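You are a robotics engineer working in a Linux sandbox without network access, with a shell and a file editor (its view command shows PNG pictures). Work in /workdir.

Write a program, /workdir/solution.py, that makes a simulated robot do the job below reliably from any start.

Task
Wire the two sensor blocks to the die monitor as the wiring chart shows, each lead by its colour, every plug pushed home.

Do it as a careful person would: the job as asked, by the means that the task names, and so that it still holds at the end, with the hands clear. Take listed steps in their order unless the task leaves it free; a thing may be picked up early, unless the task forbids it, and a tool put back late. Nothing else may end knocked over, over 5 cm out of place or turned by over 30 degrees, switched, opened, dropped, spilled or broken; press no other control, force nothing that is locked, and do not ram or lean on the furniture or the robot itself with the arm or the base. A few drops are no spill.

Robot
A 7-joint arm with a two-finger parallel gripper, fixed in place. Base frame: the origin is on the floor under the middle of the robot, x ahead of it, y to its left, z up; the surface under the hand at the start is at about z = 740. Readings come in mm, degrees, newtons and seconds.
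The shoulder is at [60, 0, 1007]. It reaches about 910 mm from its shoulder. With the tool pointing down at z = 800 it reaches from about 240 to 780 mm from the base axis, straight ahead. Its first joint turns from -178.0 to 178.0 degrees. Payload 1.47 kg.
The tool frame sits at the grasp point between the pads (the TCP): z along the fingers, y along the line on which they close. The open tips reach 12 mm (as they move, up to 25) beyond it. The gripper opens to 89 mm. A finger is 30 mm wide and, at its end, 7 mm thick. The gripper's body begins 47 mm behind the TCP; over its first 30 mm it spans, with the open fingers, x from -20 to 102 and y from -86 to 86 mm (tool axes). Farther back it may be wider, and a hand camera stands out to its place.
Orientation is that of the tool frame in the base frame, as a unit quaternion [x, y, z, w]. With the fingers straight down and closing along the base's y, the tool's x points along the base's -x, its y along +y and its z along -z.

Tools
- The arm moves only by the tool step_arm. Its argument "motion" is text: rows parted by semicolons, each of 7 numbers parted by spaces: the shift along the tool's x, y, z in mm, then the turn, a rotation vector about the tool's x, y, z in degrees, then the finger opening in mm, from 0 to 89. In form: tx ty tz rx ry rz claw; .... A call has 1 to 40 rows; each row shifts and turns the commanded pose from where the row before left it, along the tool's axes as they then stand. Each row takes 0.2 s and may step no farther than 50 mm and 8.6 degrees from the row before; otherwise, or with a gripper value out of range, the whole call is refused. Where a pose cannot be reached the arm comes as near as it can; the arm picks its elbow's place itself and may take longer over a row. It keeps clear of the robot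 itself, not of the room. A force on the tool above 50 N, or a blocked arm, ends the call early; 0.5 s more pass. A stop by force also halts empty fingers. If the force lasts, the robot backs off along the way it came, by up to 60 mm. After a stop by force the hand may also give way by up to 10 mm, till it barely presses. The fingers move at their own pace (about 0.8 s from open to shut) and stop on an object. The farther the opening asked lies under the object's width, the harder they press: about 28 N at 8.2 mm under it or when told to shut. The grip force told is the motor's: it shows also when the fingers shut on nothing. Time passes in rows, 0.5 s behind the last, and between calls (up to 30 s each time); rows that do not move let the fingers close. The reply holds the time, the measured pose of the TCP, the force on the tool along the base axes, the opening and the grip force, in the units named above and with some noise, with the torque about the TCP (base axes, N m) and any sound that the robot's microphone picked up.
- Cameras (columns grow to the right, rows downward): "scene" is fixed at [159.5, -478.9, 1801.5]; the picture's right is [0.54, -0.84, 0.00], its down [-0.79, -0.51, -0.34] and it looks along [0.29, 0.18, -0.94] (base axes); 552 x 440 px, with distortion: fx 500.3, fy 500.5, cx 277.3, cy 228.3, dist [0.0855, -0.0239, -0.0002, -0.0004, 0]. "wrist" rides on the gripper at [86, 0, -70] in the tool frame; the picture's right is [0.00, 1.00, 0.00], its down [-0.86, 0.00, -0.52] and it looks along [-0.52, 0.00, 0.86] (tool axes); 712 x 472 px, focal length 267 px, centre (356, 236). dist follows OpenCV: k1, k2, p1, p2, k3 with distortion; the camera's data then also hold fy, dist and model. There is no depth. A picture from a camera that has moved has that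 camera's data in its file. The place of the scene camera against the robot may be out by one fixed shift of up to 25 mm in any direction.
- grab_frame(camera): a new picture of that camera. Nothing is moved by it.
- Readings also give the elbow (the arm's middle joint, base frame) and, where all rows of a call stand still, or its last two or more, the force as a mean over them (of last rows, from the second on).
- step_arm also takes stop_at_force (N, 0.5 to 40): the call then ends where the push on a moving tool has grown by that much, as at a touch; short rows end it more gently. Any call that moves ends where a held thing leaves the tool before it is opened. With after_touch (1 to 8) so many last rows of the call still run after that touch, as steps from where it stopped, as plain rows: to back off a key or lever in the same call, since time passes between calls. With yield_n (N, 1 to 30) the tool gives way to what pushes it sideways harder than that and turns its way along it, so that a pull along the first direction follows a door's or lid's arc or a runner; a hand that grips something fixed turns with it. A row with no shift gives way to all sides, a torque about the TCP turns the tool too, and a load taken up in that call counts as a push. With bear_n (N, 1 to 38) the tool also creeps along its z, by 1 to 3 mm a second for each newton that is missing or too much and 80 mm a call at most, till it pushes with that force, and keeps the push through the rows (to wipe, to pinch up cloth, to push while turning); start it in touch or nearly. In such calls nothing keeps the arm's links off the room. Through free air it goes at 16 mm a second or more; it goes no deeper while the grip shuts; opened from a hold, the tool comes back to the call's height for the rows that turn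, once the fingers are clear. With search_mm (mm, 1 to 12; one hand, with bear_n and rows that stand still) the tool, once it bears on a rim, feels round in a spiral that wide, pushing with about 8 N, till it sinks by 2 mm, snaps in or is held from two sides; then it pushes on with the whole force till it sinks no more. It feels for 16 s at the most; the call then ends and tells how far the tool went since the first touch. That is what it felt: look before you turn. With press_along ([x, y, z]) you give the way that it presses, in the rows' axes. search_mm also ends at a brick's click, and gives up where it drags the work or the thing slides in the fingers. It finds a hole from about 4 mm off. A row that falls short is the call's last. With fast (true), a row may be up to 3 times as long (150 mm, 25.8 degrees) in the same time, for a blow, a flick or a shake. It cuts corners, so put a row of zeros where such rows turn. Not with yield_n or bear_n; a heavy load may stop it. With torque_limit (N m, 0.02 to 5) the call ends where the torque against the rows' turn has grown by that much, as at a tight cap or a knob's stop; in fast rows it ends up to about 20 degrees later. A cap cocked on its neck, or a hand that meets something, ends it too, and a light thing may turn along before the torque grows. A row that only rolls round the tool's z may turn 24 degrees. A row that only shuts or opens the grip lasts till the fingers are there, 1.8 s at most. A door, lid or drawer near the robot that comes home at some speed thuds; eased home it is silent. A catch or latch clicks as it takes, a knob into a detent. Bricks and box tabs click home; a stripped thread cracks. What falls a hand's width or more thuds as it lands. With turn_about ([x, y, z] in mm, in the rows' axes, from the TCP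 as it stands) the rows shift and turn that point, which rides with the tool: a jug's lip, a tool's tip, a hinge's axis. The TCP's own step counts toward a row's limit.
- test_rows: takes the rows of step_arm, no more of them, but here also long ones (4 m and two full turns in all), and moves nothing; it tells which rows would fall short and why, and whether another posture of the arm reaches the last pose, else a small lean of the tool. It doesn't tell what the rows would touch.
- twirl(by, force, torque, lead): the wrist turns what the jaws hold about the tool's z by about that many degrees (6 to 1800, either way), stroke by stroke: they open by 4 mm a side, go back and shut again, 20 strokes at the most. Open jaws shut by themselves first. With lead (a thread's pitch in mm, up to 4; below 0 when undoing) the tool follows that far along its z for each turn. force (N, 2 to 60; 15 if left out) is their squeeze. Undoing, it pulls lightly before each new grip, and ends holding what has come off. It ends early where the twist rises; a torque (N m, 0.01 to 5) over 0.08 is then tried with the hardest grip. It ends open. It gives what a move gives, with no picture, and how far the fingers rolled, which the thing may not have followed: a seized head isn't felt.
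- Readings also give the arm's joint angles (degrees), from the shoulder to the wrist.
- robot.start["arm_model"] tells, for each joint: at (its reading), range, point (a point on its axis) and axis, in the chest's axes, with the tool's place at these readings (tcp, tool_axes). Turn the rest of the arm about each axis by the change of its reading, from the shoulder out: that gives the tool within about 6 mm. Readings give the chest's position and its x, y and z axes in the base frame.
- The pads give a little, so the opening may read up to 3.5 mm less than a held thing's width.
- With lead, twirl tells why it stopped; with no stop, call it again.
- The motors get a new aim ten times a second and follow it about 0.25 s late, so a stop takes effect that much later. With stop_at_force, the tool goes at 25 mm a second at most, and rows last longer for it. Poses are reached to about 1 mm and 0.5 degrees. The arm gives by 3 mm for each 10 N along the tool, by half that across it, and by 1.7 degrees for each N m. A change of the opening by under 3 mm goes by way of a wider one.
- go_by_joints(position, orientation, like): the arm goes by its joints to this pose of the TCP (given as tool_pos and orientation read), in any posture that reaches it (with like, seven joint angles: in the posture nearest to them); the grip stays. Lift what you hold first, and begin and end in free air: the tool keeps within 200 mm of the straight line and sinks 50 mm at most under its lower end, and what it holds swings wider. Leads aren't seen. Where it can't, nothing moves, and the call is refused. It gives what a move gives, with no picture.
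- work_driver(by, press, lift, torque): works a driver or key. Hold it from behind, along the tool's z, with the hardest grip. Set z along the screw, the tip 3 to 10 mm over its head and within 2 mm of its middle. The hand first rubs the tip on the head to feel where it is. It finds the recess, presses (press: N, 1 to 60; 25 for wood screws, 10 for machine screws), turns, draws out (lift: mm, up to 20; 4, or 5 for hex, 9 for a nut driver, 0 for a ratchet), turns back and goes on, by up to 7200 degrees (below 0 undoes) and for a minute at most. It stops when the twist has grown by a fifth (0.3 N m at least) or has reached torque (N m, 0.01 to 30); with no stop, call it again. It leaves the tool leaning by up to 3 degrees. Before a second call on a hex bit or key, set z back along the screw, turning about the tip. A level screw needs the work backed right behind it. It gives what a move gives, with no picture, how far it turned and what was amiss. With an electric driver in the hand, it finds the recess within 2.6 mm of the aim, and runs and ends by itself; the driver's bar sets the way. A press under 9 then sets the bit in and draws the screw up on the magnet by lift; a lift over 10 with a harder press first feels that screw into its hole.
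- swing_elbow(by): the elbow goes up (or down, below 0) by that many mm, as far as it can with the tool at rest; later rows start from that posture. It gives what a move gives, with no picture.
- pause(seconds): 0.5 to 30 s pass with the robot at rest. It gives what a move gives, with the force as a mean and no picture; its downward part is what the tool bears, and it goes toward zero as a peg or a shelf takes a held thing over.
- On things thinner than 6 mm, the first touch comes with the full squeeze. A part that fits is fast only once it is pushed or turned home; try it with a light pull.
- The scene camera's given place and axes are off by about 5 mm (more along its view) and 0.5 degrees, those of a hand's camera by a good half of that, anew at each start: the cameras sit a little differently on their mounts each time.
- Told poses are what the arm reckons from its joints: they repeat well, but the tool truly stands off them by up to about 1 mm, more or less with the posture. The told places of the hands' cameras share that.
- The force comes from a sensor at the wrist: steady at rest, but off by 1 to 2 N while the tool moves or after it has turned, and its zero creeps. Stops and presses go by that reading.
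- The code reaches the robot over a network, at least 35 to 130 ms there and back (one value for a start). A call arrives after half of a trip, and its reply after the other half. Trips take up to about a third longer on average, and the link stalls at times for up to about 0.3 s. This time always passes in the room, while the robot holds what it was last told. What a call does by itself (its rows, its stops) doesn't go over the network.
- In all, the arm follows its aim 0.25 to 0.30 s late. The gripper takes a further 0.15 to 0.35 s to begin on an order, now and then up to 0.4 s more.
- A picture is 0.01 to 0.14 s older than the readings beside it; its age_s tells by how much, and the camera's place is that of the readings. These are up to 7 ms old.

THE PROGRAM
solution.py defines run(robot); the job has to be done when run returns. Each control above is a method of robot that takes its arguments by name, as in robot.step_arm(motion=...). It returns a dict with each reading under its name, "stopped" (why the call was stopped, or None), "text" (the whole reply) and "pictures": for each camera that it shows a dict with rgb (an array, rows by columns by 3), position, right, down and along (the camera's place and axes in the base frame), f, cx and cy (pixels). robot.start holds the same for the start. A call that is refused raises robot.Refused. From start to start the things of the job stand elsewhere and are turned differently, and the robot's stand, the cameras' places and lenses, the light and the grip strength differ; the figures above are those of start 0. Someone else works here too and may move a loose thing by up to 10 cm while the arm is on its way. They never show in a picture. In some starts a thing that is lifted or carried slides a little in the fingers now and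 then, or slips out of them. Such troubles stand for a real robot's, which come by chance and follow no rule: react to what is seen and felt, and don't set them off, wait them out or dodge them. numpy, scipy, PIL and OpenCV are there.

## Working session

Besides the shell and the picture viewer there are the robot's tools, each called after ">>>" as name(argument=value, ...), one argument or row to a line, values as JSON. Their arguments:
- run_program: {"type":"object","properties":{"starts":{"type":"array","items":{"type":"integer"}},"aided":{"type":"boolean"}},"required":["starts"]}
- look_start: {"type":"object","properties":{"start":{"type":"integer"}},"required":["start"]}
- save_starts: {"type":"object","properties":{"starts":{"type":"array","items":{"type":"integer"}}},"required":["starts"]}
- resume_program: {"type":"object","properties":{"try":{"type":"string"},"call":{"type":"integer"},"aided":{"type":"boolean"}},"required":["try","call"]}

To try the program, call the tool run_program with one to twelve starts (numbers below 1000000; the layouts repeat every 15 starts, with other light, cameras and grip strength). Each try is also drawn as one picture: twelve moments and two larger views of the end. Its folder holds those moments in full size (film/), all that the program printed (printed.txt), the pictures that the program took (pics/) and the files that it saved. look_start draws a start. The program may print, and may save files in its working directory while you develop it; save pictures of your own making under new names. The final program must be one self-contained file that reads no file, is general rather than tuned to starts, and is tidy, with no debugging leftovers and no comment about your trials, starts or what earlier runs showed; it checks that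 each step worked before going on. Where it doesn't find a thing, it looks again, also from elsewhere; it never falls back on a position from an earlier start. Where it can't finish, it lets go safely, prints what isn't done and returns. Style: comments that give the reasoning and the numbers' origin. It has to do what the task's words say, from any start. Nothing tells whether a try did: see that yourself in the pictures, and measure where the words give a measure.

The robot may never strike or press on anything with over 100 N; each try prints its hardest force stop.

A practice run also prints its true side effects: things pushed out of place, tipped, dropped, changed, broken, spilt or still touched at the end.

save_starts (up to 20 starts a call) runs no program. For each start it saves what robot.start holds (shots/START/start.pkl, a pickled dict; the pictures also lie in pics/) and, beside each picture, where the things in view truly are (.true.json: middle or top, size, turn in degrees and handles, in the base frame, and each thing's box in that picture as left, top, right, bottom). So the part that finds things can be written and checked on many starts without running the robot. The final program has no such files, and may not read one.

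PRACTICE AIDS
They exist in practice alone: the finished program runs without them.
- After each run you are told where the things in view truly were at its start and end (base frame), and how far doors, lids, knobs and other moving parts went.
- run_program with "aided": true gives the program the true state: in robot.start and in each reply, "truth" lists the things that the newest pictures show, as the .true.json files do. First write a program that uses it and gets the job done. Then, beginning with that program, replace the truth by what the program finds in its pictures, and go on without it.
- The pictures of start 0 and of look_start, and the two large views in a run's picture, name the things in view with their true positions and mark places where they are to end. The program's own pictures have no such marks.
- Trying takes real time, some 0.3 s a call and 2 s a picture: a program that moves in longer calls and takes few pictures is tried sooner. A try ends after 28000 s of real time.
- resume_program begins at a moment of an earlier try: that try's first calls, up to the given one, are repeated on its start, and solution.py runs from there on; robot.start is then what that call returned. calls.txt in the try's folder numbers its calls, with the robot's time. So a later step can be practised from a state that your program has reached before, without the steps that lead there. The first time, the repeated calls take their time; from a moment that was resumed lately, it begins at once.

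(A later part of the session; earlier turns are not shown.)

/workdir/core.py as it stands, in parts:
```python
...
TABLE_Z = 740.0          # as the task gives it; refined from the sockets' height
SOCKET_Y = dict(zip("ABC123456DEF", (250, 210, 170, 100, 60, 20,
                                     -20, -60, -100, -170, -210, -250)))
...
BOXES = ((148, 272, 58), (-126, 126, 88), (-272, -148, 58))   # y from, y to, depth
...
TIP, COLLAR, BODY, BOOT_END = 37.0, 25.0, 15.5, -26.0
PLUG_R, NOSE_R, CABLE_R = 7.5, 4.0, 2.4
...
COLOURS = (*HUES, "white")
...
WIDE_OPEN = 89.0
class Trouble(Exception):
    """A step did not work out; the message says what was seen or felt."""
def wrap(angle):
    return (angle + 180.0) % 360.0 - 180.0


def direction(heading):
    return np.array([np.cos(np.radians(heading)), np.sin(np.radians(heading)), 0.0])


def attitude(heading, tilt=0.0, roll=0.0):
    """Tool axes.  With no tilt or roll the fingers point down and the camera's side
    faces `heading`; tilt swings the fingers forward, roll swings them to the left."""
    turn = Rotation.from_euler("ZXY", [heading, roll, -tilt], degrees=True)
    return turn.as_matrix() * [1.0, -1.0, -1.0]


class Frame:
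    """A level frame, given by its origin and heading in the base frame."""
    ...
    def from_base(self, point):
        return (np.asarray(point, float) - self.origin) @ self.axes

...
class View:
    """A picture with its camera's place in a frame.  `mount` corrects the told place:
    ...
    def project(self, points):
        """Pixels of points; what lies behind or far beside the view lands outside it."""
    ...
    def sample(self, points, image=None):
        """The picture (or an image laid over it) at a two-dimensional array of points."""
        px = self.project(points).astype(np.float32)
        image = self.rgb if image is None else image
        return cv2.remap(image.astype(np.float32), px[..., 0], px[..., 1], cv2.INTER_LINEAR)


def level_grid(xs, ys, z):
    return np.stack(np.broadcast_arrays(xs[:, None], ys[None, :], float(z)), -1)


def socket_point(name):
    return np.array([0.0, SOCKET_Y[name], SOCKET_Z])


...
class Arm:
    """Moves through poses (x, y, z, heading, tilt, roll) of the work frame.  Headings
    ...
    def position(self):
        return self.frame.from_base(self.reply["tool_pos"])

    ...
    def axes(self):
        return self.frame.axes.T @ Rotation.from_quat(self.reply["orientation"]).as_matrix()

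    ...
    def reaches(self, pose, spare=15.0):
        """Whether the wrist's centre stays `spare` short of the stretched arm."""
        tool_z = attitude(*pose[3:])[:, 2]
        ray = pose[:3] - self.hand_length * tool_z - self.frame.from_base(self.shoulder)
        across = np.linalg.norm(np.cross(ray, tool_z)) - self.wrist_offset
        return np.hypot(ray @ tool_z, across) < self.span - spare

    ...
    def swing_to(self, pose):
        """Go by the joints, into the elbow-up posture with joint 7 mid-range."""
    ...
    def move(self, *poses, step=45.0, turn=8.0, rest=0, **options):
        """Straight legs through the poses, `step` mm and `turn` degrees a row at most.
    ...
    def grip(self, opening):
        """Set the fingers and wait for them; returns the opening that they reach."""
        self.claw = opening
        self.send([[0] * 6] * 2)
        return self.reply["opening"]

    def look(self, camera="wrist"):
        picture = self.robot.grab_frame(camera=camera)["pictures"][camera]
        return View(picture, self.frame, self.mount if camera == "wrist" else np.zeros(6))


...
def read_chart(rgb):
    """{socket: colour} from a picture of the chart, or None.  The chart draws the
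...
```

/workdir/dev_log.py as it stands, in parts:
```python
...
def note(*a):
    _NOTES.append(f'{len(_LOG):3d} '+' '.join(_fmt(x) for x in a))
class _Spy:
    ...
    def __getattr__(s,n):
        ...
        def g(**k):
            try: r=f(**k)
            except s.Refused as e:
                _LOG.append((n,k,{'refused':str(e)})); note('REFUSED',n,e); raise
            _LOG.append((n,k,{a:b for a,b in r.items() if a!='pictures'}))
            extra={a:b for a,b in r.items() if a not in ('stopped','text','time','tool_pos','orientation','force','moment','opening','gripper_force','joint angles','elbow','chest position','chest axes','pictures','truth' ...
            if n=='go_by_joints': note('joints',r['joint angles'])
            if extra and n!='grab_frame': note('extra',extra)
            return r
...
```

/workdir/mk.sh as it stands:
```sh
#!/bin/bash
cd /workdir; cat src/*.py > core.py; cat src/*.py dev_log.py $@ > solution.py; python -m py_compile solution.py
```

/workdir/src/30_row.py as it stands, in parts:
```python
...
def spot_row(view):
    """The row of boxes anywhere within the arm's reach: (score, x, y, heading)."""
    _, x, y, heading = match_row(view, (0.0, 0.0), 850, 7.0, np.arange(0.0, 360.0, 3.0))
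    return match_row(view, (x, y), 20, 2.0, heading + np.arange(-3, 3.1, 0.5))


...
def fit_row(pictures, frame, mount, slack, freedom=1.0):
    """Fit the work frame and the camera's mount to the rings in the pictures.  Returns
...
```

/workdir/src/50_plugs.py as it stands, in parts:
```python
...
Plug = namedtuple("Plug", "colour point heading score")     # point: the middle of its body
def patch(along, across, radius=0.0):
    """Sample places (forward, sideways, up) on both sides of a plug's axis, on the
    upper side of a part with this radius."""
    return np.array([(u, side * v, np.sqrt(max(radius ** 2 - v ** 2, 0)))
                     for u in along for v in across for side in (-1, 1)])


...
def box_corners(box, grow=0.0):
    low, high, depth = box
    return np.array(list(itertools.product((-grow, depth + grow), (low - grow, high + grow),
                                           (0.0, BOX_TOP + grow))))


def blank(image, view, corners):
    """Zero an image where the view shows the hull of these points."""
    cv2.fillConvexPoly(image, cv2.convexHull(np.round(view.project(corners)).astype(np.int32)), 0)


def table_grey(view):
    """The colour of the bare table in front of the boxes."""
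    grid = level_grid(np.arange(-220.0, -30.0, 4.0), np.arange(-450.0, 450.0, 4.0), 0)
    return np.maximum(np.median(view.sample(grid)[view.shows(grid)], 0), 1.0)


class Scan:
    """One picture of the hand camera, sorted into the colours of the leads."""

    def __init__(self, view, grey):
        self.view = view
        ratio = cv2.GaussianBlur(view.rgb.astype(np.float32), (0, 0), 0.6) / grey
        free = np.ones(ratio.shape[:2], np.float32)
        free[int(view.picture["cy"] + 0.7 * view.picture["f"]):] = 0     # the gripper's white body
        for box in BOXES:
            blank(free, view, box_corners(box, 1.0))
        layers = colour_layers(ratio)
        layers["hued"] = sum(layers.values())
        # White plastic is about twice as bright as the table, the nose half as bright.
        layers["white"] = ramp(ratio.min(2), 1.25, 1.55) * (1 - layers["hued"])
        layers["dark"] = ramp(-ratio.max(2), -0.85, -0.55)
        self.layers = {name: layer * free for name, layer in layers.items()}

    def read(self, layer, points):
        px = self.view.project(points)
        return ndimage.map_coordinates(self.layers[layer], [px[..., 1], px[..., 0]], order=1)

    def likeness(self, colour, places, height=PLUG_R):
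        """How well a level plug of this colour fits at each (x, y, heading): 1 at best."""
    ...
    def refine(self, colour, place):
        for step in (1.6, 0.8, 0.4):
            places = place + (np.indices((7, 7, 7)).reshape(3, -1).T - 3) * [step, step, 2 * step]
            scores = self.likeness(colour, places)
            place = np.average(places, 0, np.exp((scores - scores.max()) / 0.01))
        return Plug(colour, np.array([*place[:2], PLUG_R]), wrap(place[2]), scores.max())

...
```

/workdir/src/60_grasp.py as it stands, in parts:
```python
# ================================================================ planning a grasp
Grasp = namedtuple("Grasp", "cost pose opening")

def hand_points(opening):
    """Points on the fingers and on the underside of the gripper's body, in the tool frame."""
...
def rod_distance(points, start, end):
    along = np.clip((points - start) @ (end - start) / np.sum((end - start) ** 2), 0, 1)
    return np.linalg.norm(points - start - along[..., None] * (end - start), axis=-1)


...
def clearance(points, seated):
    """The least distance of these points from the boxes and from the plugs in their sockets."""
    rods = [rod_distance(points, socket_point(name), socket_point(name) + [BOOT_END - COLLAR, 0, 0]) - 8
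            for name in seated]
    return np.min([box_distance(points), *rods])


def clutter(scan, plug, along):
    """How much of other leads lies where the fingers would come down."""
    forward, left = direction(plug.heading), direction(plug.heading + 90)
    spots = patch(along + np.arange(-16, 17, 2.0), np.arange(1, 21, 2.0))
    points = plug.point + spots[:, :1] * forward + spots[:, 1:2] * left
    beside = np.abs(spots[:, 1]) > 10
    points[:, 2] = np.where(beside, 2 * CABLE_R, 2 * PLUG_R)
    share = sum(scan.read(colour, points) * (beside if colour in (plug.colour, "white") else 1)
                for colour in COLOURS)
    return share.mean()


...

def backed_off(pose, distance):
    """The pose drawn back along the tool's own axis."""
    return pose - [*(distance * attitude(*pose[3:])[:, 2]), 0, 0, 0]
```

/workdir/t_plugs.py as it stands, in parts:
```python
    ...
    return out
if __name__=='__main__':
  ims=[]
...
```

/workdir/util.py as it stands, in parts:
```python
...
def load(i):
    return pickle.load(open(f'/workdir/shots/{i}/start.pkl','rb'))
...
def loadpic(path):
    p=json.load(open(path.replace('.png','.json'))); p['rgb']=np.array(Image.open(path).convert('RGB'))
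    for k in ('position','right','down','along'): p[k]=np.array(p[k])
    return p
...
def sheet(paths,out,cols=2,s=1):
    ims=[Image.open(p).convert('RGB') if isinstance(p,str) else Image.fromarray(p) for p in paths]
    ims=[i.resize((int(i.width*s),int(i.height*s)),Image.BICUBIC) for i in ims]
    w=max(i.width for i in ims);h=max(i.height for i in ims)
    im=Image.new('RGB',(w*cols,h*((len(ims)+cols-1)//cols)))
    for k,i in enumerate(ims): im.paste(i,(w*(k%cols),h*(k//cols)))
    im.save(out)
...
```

View /workdir/runs/007_start3/film.png

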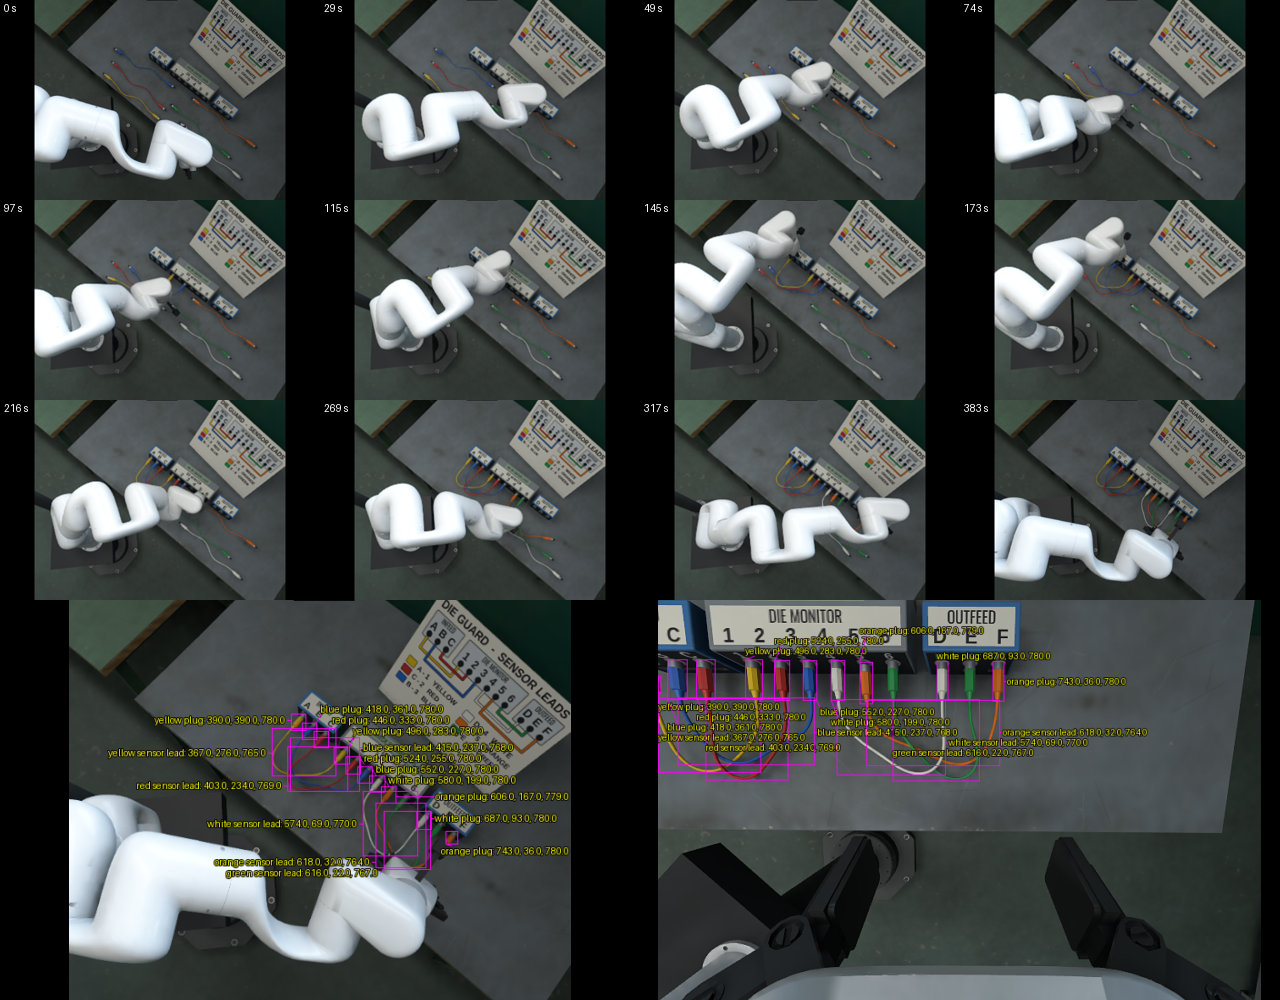

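```bash
cd /workdir && sed -i "s/ and 'mean' not in a}/ and 'mean' not in a and 'joints allow' not in a and 'stopped in' not in a and a!='heard'}/" dev_log.py && grep -v "extra\|joints" runs/007_start0/notes.txt | cut -c1-140 | tail -42 | head -24; ls runs/007_start3/pics | grep png | tr '\n' ' '; ls runs/007_start0/pics | grep png | tail -25 | tr '\n' ' '
```

```text
199 down None [-0.03 0.22 -0.59 -0.11 -0.02 -0.15] (-0.10 0.00 -0.20)
200 width 21.7 (-0.20 -0.10 1.00)
206 option D [-113.9 -285.6] -71.3 0.89 (5.81 [0.00 0.00])
206 option E [-102.2 -375.4] -73.6 0.92 (1.03 [10.0 0.00])
206 option E [67.6 -644.8] 175.7 0.62 None
206 option F [-123.4 -333.7] -77.4 0.93 (4.13 [0.00 0.00])
206 == plug E green
209 close (green [-101.8 -376.5 7.50] -76.7 0.96) (1.00 [-102.1 -375.2 29.2 -76.7 10.0 0.00] 24)
212 down None [0.44 0.12 -0.09 0.10 0.20 -0.14] (0.20 0.20 0.10)
213 width 21.1 (-0.10 -0.10 -0.40)
219 option D [-112.4 -283.3] -73.2 0.82 (6.15 [0.00 0.00])
219 option E [-99.4 -373.9] -76.0 0.91 (1.10 [10.0 0.00])
219 option E [68.6 -644.4] 175.5 0.61 None
219 option F [-120.3 -332.3] -76.4 0.93 (4.48 [0.00 0.00])
219 == plug E green
222 close (green [-99.4 -374.9 7.50] -76.1 0.95) (1.00 [-99.7 -373.6 29.2 -76.1 10.0 0.00] 24)
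225 down None [0.12 -0.77 0.51 0.10 -0.20 -0.07] (0.60 -0.10 -0.10)
226 width 21.1 (0.20 0.40 0.10)
232 option D [-110.5 -281.7] -67.8 0.82 (5.41 [0.00 0.00])
232 option E [-97.5 -373.2] -76.3 0.93 (1.01 [10.0 0.00])
232 option E [67.7 -643.8] 176.0 0.62 None
232 option F [-118.5 -331.2] -77.2 0.96 (4.45 [0.00 0.00])
232 == plug E green
235 close (green [-97.3 -374.2 7.50] -74.0 0.94) (1.00 [-97.7 -372.9 29.2 -74.0 10.0 0.00] 24)
000_scene.png 000_wrist.png 003_wrist.png 005_wrist.png 009_wrist.png 011_wrist.png 016_wrist.png 018_wrist.png 022_wrist.png 026_wrist.png 032_wrist.png 035_wrist.png 045_wrist.png 048_wrist.png 055_wrist.png 057_wrist.png 068_wrist.png 071_wrist.png 078_wrist.png 080_wrist.png 090_wrist.png 094_wrist.png 100_wrist.png 102_wrist.png 112_wrist.png 115_wrist.png 121_wrist.png 124_wrist.png 133_wrist.png 136_wrist.png 142_wrist.png 144_wrist.png 154_wrist.png 157_wrist.png 163_wrist.png 165_wrist.png 174_wrist.png 177_wrist.png 183_wrist.png 185_wrist.png 194_wrist.png 197_wrist.png 203_wrist.png 205_wrist.png 214_wrist.png 217_wrist.png 223_wrist.png 225_wrist.png 234_wrist.png 237_wrist.png 242_wrist.png 245_wrist.png 253_wrist.png 257_wrist.png 262_wrist.png 264_wrist.png 273_wrist.png 275_wrist.png 202_wrist.png 204_wrist.png 213_wrist.png 216_wrist.png 222_wrist.png 227_wrist.png 231_wrist.png 236_wrist.png 242_wrist.png 245_wrist.png 251_wrist.png 256_wrist.png 259_wrist.png 265_wrist.png 270_wrist.png 273_wrist.png 279_wrist.png 284_wrist.png 288_wrist.png 293_wrist.png 298_wrist.png 302_wrist.png 307_wrist.png 312_wrist.png 315_wrist.png 
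```

```bash
cd /workdir && cat > dv.py <<'EOF'
import pickle,glob,sys
from core import *
import util
from PIL import Image
class Run:
    def __init__(s,name):
        s.dir=f'/workdir/runs/{name}'; d=pickle.load(open(s.dir+'/log.pkl','rb'))
        s.log=d['log']; s.frame=Frame(*d['frame']); s.mount=d['mount']; s.grey=d['grey']
        files=[f for f in sorted(glob.glob(s.dir+'/pics/*.png'),key=lambda f:int(f.split('/')[-1].split('_')[0])) if not f.split('/')[-1].startswith('000')]
        calls=[i+1 for i,l in enumerate(s.log) if l[0]=='grab_frame']
        s.files=dict(zip(calls,files))
    def pic(s,c):
        c=min(k for k in s.files if k>=c); return util.loadpic(s.files[c])
    def view(s,c): return View(s.pic(c),s.frame,s.mount)
    def reply(s,c):
        return next(l[2] for l in s.log[:c][::-1] if 'tool_pos' in l[2])
    def tool(s,c):
        r=s.reply(c); return s.frame.from_base(r['tool_pos']), s.frame.axes.T@Rotation.from_quat(r['orientation']).as_matrix()
    def plugs(s,c):
        out=[]
        for o in s.log[c-1][2].get('truth') or []:
            if o['name'].endswith('plug'):
                h=o['yaw']+90-s.frame.heading; out.append((o['name'].split()[0],s.frame.from_base(o['centre']),wrap(h),o['tilt']))
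        return out
def crop(rgb,box=(296,205,416,375),k=4):
    im=Image.fromarray(rgb).crop(box); return np.array(im.resize((im.width*k,im.height*k),Image.BICUBIC))
def label(im,t):
    im=np.ascontiguousarray(im).copy(); cv2.putText(im,str(t),(4,16),0,0.55,(255,255,0),1); return im
if __name__=='__main__':
    r=Run(sys.argv[1]); mode=sys.argv[2]; cs=[int(a) for a in sys.argv[3:]]
    if mode=='c': util.sheet([label(crop(r.pic(c)['rgb'],k=3),c) for c in cs],'v/s.png',cols=min(5,len(cs)))
    else: util.sheet([label(r.pic(c)['rgb'],c) for c in cs],'v/s.png',cols=min(2,len(cs)))
EOF
python - <<'EOF'
from dv import *
a=Run('007_start3'); b=Run('007_start0')
util.sheet([crop(a.pic(134)['rgb']),crop(a.pic(136)['rgb']),crop(b.pic(209)['rgb'],(236,105,476,445),2),crop(b.pic(214)['rgb'])],'v/s.png',cols=4)
for c in (134,136):
    p,R=a.tool(c); print([(q[0],(R.T@(q[1]-p)).round(1),q[2],q[3]) for q in a.plugs(c) if np.linalg.norm(q[1]-p)<60])
EOF
```

```text
[('orange', array([ 9.3, -0.6, 25.1]), 91.03270056018857, 91)]
[('orange', array([ 8.6, -0.2, 25.2]), 1.0327005601885446, 91)]
```

View /workdir/v/s.png

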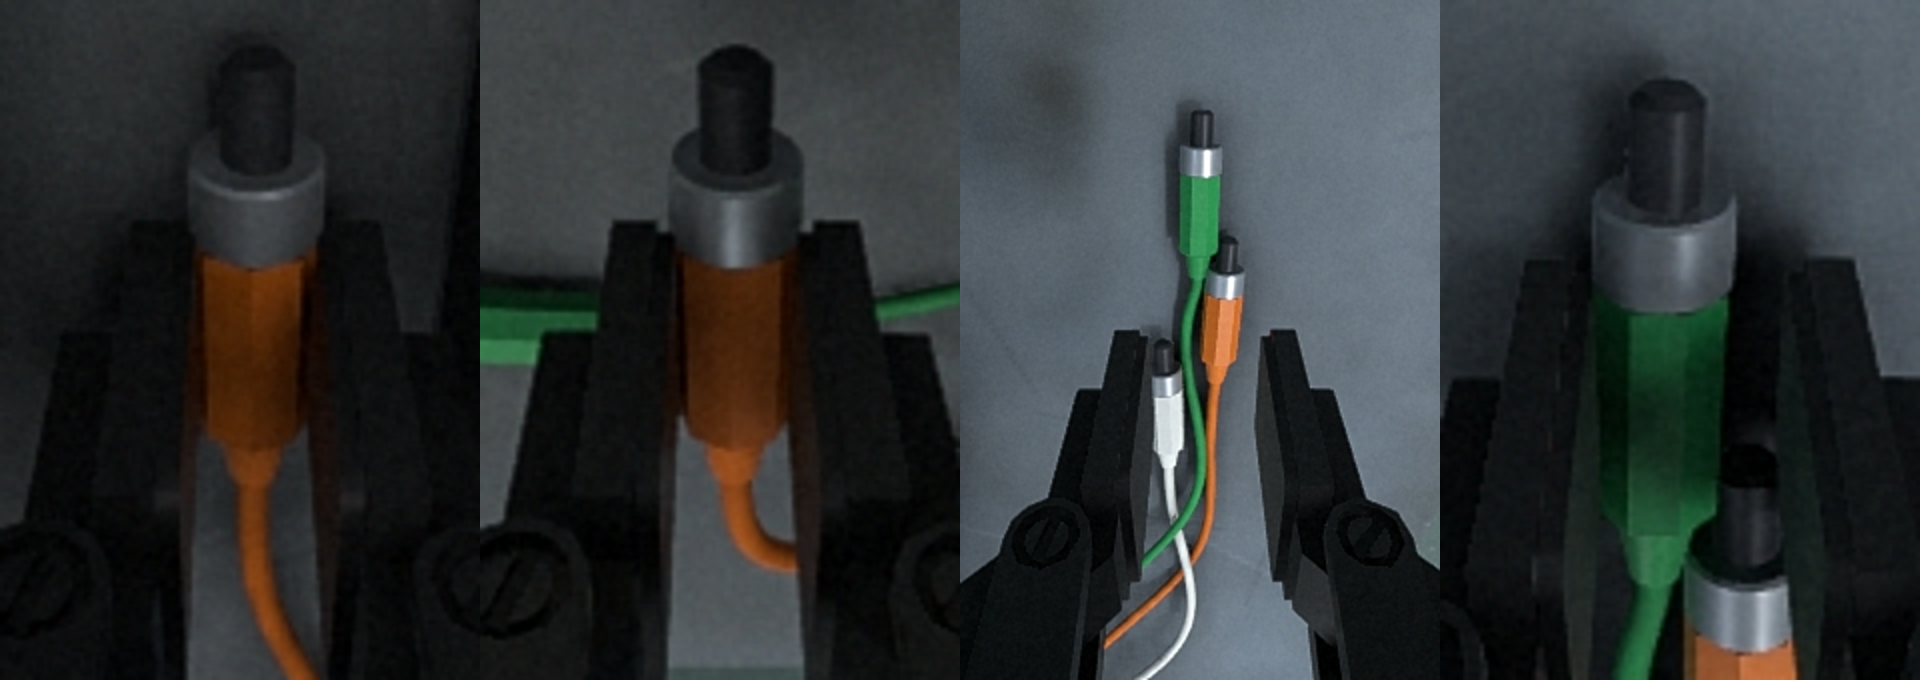

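```bash
cd /workdir && python - <<'EOF'
s=open('src/50_plugs.py').read()
a=s.index('def blank'); b=s.index('def table_grey')
s=s[:a]+'''def seated_corners(name):
    """The corners of the space that a plug takes up in front of its socket."""
    return socket_point(name) + list(itertools.product((BOOT_END - COLLAR, 0), (-8, 8), (-7, 7)))


'''+s[b:]
s=s.replace('''    """One picture of the hand camera, sorted into the colours of the leads."""

    def __init__(self, view, grey):
''','''    """One picture of the hand camera, sorted into the colours of the leads.  What lies
    within the outline of each set of corners in `ignore` is left out."""

    def __init__(self, view, grey, ignore=()):
''').replace('''        for box in BOXES:
            blank(free, view, box_corners(box, 1.0))
''','''        for corners in ignore:
            cv2.fillConvexPoly(free, cv2.convexHull(np.round(view.project(corners)).astype(np.int32)), 0)
''')
a=s.index('    def plugs(')
s=s[:a]+'''    def plugs(self):
        """The plugs that lie on the table, best first."""
        grid = level_grid(np.arange(-330.0, 160.0, 2.0), np.arange(-650.0, 650.0, 2.0), PLUG_R)
        found = []
        for colour in COLOURS:
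            thick = cv2.blur(self.view.sample(grid, self.layers[colour]), (6, 6))   # cables are thinner
            spots = grid[::2, ::2][thick[::2, ::2] > 0.6][:, :2]
            places = np.array([(*spot, heading) for spot in spots[::1 + len(spots) // 1500]
                               for heading in range(0, 360, 15)]).reshape(-1, 3)
            scores = self.likeness(colour, places)
            for _ in range(4):
                if not (scores > 0.3).any():
                    break
                found.append(self.refine(colour, places[scores.argmax()]))
                scores[np.linalg.norm(places[:, :2] - found[-1].point[:2], axis=1) < 30] = 0
        # A whole plug scores about 0.9, a half-covered one 0.5, a bend of a cable less.
        return sorted((plug for plug in found if plug.score > 0.45), key=lambda plug: -plug.score)

    def cable(self, colour):
        """Straight stretches of a lead's cable, each in the form of a Plug."""
        grid = level_grid(np.arange(-280.0, 120.0, 2.0), np.arange(-600.0, 600.0, 2.0), CABLE_R)
        spots = grid[self.view.sample(grid, self.layers[colour]) > 0.6]
        spots = spots[::1 + len(spots) // 1500]
        headings = np.arange(0, 180, 6.0)
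        scores = np.zeros((len(headings), len(spots)))
        for score, heading in zip(scores, headings):
            for across, weight in ((0.5, 1), (6, -1)):
                offsets = patch(np.linspace(-15, 15, 7), (across,)) @ attitude(heading).T
                score += weight * self.read(colour, spots[:, None] + offsets).mean(1)
        found = []
        for k in np.argsort(-scores.max(0)):
            if scores[:, k].max() > 0.6 and all(np.linalg.norm(spots[k] - p.point) > 15 for p in found):
                found.append(Plug(colour, spots[k], headings[scores[:, k].argmax()], scores[:, k].max()))
        return found

    def gap(self, name, colour):
        """How far a plug of this colour stands out from being home in this socket, or
        None if there is no such plug.  It is judged by the two ends of its body."""
        gaps = np.arange(-4.0, 14.0, 0.25)
        centres = socket_point(name) - np.outer(COLLAR + gaps, [1, 0, 0])
        cover = [self.read(colour, centres[:, None] + spots).mean(1) for spots in (
            patch(np.linspace(-14, 14, 8), (2, 5), PLUG_R),
            patch((-14.5, -13.5), (6,), PLUG_R), patch((-17.5, -16.5), (6,), PLUG_R),
            patch((13.5, 14.5), (1, 3, 5), PLUG_R), patch((16.5, 17.5), (1, 3, 5), PLUG_R))]
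        # The collar may shine as white as a white body, so only that body's rear end counts.
        score = cover[1] - cover[2] + (cover[3] - cover[4]) * (colour != "white")
        score = score + 0.5 * cover[0]
        if cover[0][score.argmax()] < 0.6:
            return None
        return np.average(gaps, weights=np.exp((score - score.max()) / 0.05))


'''
open('src/50_plugs.py','w').write(s)

s=open('src/60_grasp.py').read()
s=s.replace('Grasp = namedtuple("Grasp", "cost pose opening")','Grasp = namedtuple("Grasp", "cost pose opening firm")     # firm: good for pushing the plug home')
a=s.index('def clutter'); b=s.index('def backed_off')
s=s[:a]+'''def clutter(scan, plug, others, along=0.0):
    """How much of other leads lies where the fingers would come down around this plug."""
    forward, left = direction(plug.heading), direction(plug.heading + 90)
    spots = patch(along + np.arange(-16, 17, 2.0), np.arange(1, 21, 2.0))
    points = plug.point + spots[:, :1] * forward + spots[:, 1:2] * left
    beside = np.abs(spots[:, 1]) > 10
    points[:, 2] = np.where(beside, 2 * CABLE_R, 2 * PLUG_R)
    share = sum(scan.read(colour, points) * (beside if colour in (plug.colour, "white") else 1)
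                for colour in COLOURS)
    # Fingers can shut above a cable, but not above another plug: that counts more.
    points[:, 2] = PLUG_R
    for other in others:
        ends = other.point + np.outer((BOOT_END + 6, TIP - 5), direction(other.heading))
        share += 3 * (rod_distance(points, *ends) < PLUG_R)
    return share.mean()


def plan_grasp(arm, scan, plug, others, seated, failed=()):
    """The best way to take a plug (or cable) that lies on the table, or None.  Straight
    down on its middle is best; the hand leans sideways to clear a box, forward to reach
    farther, and moves along the plug to miss other leads and grasps that `failed`."""
    bearing = arm.bearing(plug.point)
    heading = bearing + np.clip(wrap(plug.heading - bearing), -165, 165)     # joint 7 ends at 175
    mess = {along: clutter(scan, plug, others, along) for along in (0, -5, 4, -10, 12, 20, -18)}
    options = []
    for along, tilt, roll, opening in itertools.product(mess, (0, 10, 20, 30), range(-28, 29, 4), (24, 20)):
        # Farther forward the fingers would meet the box; leaning more they hold by their very tips.
        firm = -10 <= along <= 4 and abs(roll) <= 12 and tilt <= 20
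        cost = (30 * mess[along] + abs(along) / 10 + tilt / 10 + (roll / 10) ** 2 + (24 - opening) / 6
                + (0 if firm else 2))
        options.append((cost, along + 0.25 * tilt, tilt, roll, opening, firm))
    hands = {opening: hand_points(opening) for opening in (24, 20)}
    best = None
    for cost, along, tilt, roll, opening, firm in sorted(options):
        if best and cost > best.cost:
            break
        axes = attitude(heading, tilt, roll)
        hand = hands[opening] @ axes.T
        # Down along the tool until the lowest corner of a finger is just over the table;
        # leaning costs depth, so the tips then go right down to it.
        aim = plug.point + along * direction(plug.heading)
        floor = max(2.0 - abs(roll) / 6, 0.0)
        tcp = aim + axes[:, 2] * (floor - aim[2] - hand[:, 2].min()) / axes[2, 2]
        pose = np.array([*tcp, heading, tilt, roll])
        if not arm.reaches(pose):
            continue
        room = clearance(tcp + hand, seated)
        cost += max(5.0 - room, 0) / 2 + sum(4 * max(1 - np.linalg.norm(tcp - p) / 15, 0) for p in failed)
        if room > 0.5 and (not best or cost < best.cost):
            best = Grasp(cost, pose, opening, firm)
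    return best


def plan_set_down(arm, scan, plug, others, seated):
    """A clear place near by where a plug can be taken straight from above."""
    options = []
    for shift in itertools.product(np.arange(-80, 81, 10.0), np.arange(-80, 81, 10.0), [0.0]):
        moved = plug._replace(point=plug.point + shift)
        x, y, _ = moved.point
        far = np.linalg.norm(shift)
        cost = (30 * clutter(scan, moved, others, 10) + abs(far - 45) / 20
                + max(abs(y) - abs(plug.point[1]), 0) / 15       # outward would stretch the lead
                + max(x + 65, -210 - x, 0) / 3                   # between the boxes and the table's edge
                + 5 * (x > -95 and any(abs(y - SOCKET_Y[name]) < 55 for name in seated))
                + 5 * (not arm.reaches(np.array([x, y, 27, plug.heading, 0, 0]), 30)))
        options.append((cost, shift))
    return np.array(min(options)[1])


'''+s[b:]
open('src/60_grasp.py','w').write(s)
EOF
cat > src/70_job.py <<'EOF'
# ================================================================ the job
class Job:
    def __init__(self, robot):
        self.robot, self.arm = robot, Arm(robot)
        self.wiring, self.grey, self.seated = None, None, set()
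        self.failed, self.setbacks = [], dict.fromkeys(SOCKET_Y, 0)

    def find_boxes(self):
        arm = self.arm
        score, x, y, _ = spot_row(View(self.robot.start["pictures"]["scene"], Frame()))
        guess = np.degrees(np.arctan2(y - arm.shoulder[1], x - arm.shoulder[0]))
        for azimuth in (guess, 0, 50, -50, 100, -100):
            arm.frame = Frame((*arm.shoulder[:2], TABLE_Z), azimuth)
            arm.swing_to([400, 0, 270, 0, 45, 0])
            picture = arm.look().picture
            score, x, y, heading = spot_row(View(picture, Frame()))
            frame, _, (rings,) = fit_row([picture], Frame((x, y, TABLE_Z), heading), arm.mount, 10, 0.01)
            if rings >= 6:
                arm.frame = frame
                return picture
        raise Trouble("the monitor and the sensor blocks were not found")

    def survey(self):
        arm = self.arm
        pictures = [self.find_boxes()]
        for pose in ([-60, 0, 230, 0, 75, 0], [-30, 100, 240, 10, 70, 0], [-30, -100, 240, -10, 70, 0]):
            arm.swing_to(pose)
            pictures.append(arm.look().picture)
            self.wiring = read_chart(pictures[-1]["rgb"])
            if self.wiring:
                break
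        else:
            raise Trouble("the wiring chart could not be read")
        for side in (1, -1):
            arm.swing_to([-130, 150 * side, 180, -60 * side, 0, 0])
            for pose in ([-110, 150 * side, 125, -65 * side, 0, 0], [-75, 120 * side, 120, -120 * side, 0, 0]):
                arm.move(pose, rest=1)
                pictures.append(arm.look().picture)
            arm.shift([-30, 0, 60])
        for slack, freedom in ((10, 0.3), (4, 1.0)):
            arm.frame, arm.mount, rings = fit_row(pictures, arm.frame, arm.mount, slack, freedom)
        note("frame", arm.frame.origin, arm.frame.heading, arm.mount, rings)

    def scan(self):
        view = self.arm.look()
        if self.grey is None:
            self.grey = table_grey(view)
        return Scan(view, self.grey, [box_corners(box, 1.0) for box in BOXES]
                    + [seated_corners(name) for name in self.seated])

    def overview(self, side):
        self.arm.swing_to([-205, 200 * side, 280, 0, 25, 0])
        return self.scan()

    def mate(self, name):
        return next(n for n in self.wiring if n != name and self.wiring[n] == self.wiring[name])

    def choose(self, scan, names):
        options, plugs = [], scan.plugs()
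        for name in names:
            for plug in plugs:
                if plug.colour != self.wiring[name] or plug.point[0] > 0 and abs(plug.point[1]) < 280:
                    continue
                if self.mate(name) not in self.seated and (abs(plug.point[1]) < 200) != name.isdigit():
                    continue
                grasp = plan_grasp(self.arm, scan, plug, [p for p in plugs if p is not plug], self.seated, self.failed)
                note("option", name, plug.point[:2], plug.heading, plug.score, grasp and (grasp.cost, grasp.pose[4:], grasp.firm))
                if grasp:
                    if not name.isdigit():
                        rank = 20 + abs(SOCKET_Y[name]) / 20 + grasp.cost
                    elif plug.point[0] > -95:
                        rank = -10 + grasp.cost / 10
                    else:
                        rank = 5 - abs(SOCKET_Y[name]) / 40 + grasp.cost
                    options.append((rank + 3 * self.setbacks[name] + 10 * max(0.7 - plug.score, 0), name, plug, grasp))
        if not options:
            raise Trouble("no plug within reach")
        return min(options, key=lambda o: o[0])[1:]

    def hover(self, grasp):
        arm = self.arm
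        hover = backed_off(grasp.pose, 90)
        arm.swing_to(hover + [*(-30 * direction(arm.bearing(hover))[:2]), 55, 0, 0, 0])
        arm.claw = grasp.opening
        arm.move(hover, rest=1)

    def descend(self, grasp):
        arm = self.arm
        arm.claw = grasp.opening
        arm.move(backed_off(grasp.pose, 75), backed_off(grasp.pose, 50))
        stop = arm.move(backed_off(grasp.pose, 8), step=5, stop_at_force=5)
        stop = stop or arm.move(grasp.pose, step=2, stop_at_force=4)
        note("down", bool(stop), arm.pose - grasp.pose, arm.reply["force"])

    def pick(self, plug, grasp):
        arm = self.arm
        self.hover(grasp)
        scan = self.scan()
        plugs = scan.plugs()
        near = [p for p in plugs if p.colour == plug.colour and np.linalg.norm(p.point - plug.point) < 30]
        if not near:
            raise Trouble("the plug is no longer there")
        plug = near[0]
        grasp = plan_grasp(arm, scan, plug, [p for p in plugs if p is not plug], self.seated, self.failed)
        note("close", plug, grasp)
        if not grasp:
            raise Trouble("no room for the fingers")
        self.descend(grasp)
        width = arm.grip(0)
        if 17.5 <= width < 21:
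            arm.grip(grasp.opening)
            arm.move(backed_off(grasp.pose, 3), step=2)
            note("cable in the grip", width)
            width = arm.grip(0)
        note("width", width, arm.reply["force"], arm.reply["gripper_force"])
        arm.look()
        if not 12 < width < 17.5:
            self.failed.append(grasp.pose[:3])
            raise Trouble(f"the fingers closed to {width} mm")
        tip = arm.axes.T @ (plug.point + TIP * direction(plug.heading) - arm.position)
        tip[1] = 0
        return grasp, tip

    def set_down(self, shift):
        arm = self.arm
        start = arm.pose
        goal = start + [*shift, 0, 0, 0]
        goal[5] = 0
        stop = arm.move(backed_off(start, 15), goal + [0, 0, 15, 0, 0, 0], goal, step=5, stop_at_force=6)
        note("set down", shift, bool(stop), arm.reply["opening"])

    def carry(self, name, tip, tilt):
        arm = self.arm
        lifted = backed_off(arm.pose, 62)
        clear = lifted.copy()
        clear[0] = min(clear[0], -70)
        offset = attitude(0, tilt) @ tip
        front = np.array([*(socket_point(name) - offset), 0, tilt, 0])
        arm.move(lifted, clear, front + [-35, 0, 30, 0, 0, 0], step=30, rest=1)
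        arm.look()
        note("held", arm.reply["opening"], arm.reply["force"], tip)
        if arm.reply["opening"] < 12:
            raise Trouble("the plug slipped out")
        return front

    def insert(self, front):
        arm = self.arm
        arm.move(front + [-35, 0, 0, 0, 0, 0], step=10)
        arm.look()
        arm.move(front + [-5, 0, 0, 0, 0, 0], step=5, stop_at_force=10)
        stop = arm.move(front + [20, 0, 0, 0, 0, 0], step=2, stop_at_force=20)
        note("pushed", bool(stop), arm.pose - front, arm.frame.axes.T @ arm.reply["force"], arm.reply.get("heard"), arm.reply["opening"])
        if arm.pose[0] - front[0] < 7:
            arm.shift([-40, 0, 0], step=5)
            arm.look()
            arm.move(arm.pose + [-30, 0, 25, 0, 0, 0], arm.pose + [-70, 0, 25, 0, 0, 0])
            arm.shift([0, 0, -56], step=5, stop_at_force=4)
            raise Trouble("did not go in")

    def let_go(self):
        arm = self.arm
        arm.grip(24)
        up = backed_off(arm.pose, 60)
        arm.move(up, step=20)
        arm.claw = WIDE_OPEN
        arm.move([min(up[0], -60), up[1], 170, *up[3:]])

    def inspect(self, side, names):
        self.arm.swing_to([-112, 135 * side, 170, 0, 12, 0])
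        self.arm.shift([0, 0, -60], rest=1)
        scan = Scan(self.arm.look(), self.grey)
        self.arm.shift([0, 0, 60])
        note("gaps", [(name, scan.gap(name, self.wiring[name])) for name in names])

    def run(self):
        self.survey()
        for side, names in ((1, "123ABC"), (-1, "456DEF")):
            for attempt in range(11):
                left = [n for n in names if n not in self.seated]
                if not left:
                    break
                scan = self.overview(side)
                try:
                    name, plug, grasp = self.choose(scan, left)
                except Trouble as trouble:
                    print("TROUBLE", len(_LOG), left, trouble)
                    break
                note("== plug", name, plug.colour)
                try:
                    grasp, tip = self.pick(plug, grasp)
                    if grasp.firm:
                        self.insert(self.carry(name, tip, self.arm.pose[4]))
                        self.seated.add(name)
                    else:
                        others = [p for p in scan.plugs() if np.linalg.norm(p.point - plug.point) > 1]
                        self.set_down(plan_set_down(self.arm, scan, plug, others, self.seated))
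                except (Trouble, self.robot.Refused) as trouble:
                    self.setbacks[name] += 1
                    print("TROUBLE", len(_LOG), name, trouble)
                self.let_go()
            self.inspect(side, names)
        self.arm.swing_to([-205, 0, 280, 0, 25, 0])
        self.arm.look()
        print("seated", sorted(self.seated))


def run(robot):
    Job(robot).run()
EOF
./mk.sh; python - <<'EOF'
from dv import *
import time
class R: start=util.load(0)
arm=Arm(R); r=Run('007_start0'); arm.frame=r.frame
seated=set('123456ABC')
for c in (206,209):
    sc=Scan(r.view(c),r.grey,[box_corners(b,1) for b in BOXES]+[seated_corners(n) for n in seated])
    t=time.time(); ps=sc.plugs(); print(time.time()-t)
    for p in ps:
        t=time.time(); o=[q for q in ps if q is not p]; g=plan_grasp(arm,sc,p,o,seated); print(p.colour,p.point.round(),round(p.heading),round(p.score,2),g and (round(g.cost,2),g.pose.round(1),g.opening,g.firm),plan_set_down(arm,sc,p,o,seated),round(time.time()-t,2))
    t=time.time(); print([(q.point[:2].round().tolist(),q.heading) for q in sc.cable('green')][:6],time.time()-t)
r=Run('007_start3'); w=dict(zip(SOCKET_Y,'yellow blue red yellow red blue white orange green white green orange'.split()))
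for c in (234,236):
    sc=Scan(r.view(c),r.grey); print({n:(lambda g:g and round(float(g),1))(sc.gap(n,w[n])) for n in w})
EOF
```

```text
0.09222221374511719
orange [-123. -334.    8.] -77 0.94 (np.float32(6.51), array([-123.4, -333.7,   27. ,  -77.4,    0. ,    0. ]), 24, True) [-40.  20.   0.] 0.34
green [-102. -375.    8.] -74 0.92 (np.float32(4.36), array([-100.7, -386. ,   29.8,  -73.7,   10. ,    4. ]), 24, False) [-50.  30.   0.] 0.33
white [-114. -286.    8.] -71 0.88 (np.float32(6.09), array([-114. , -285.6,   27. ,  -71. ,    0. ,    0. ]), 24, True) [20. 40.  0.] 0.34
green [  68. -645.    8.] 176 0.63 None [-80.   0.   0.] 0.39
[([-110.0, -334.0], np.float64(102.0)), ([-98.0, -148.0], np.float64(72.0)), ([-92.0, -130.0], np.float64(72.0)), ([-122.0, -206.0], np.float64(60.0)), ([-118.0, -308.0], np.float64(114.0)), ([-104.0, -166.0], np.float64(72.0))] 0.04268050193786621
0.08451366424560547
orange [-123. -335.    8.] -78 0.95 (np.float32(4.8), array([-123. , -334.7,   27. ,  -77.5,    0. ,    0. ]), 24, True) [-40.  20.   0.] 0.32
green [-102. -376.    8.] -73 0.95 (np.float32(4.36), array([-100.2, -386.9,   29.8,  -72.7,   10. ,    4. ]), 24, False) [-50.  30.   0.] 0.33
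white [-113. -287.    8.] -69 0.82 (np.float32(5.18), array([-112.9, -286.7,   27. ,  -69. ,    0. ,    0. ]), 24, True) [20. 40.  0.] 0.32
[([-120.0, -300.0], np.float64(114.0)), ([-110.0, -336.0], np.float64(96.0)), ([-134.0, -268.0], np.float64(108.0)), ([-134.0, -216.0], np.float64(72.0)), ([-128.0, -284.0], np.float64(114.0)), ([-114.0, -318.0], np.float64(108.0))] 0.029581069946289062
{'A': 0.7, 'B': 0.6, 'C': 0.3, '1': 0.2, '2': 0.5, '3': 0.7, '4': 9.4, '5': 4.8, '6': 0.9, 'D': -2.4, 'E': 0.5, 'F': None}
{'A': None, 'B': 0.1, 'C': 0.0, '1': 0.2, '2': 0.4, '3': 0.5, '4': -1.4, '5': 4.9, '6': 0.6, 'D': -0.1, 'E': 0.7, 'F': 0.1}
```

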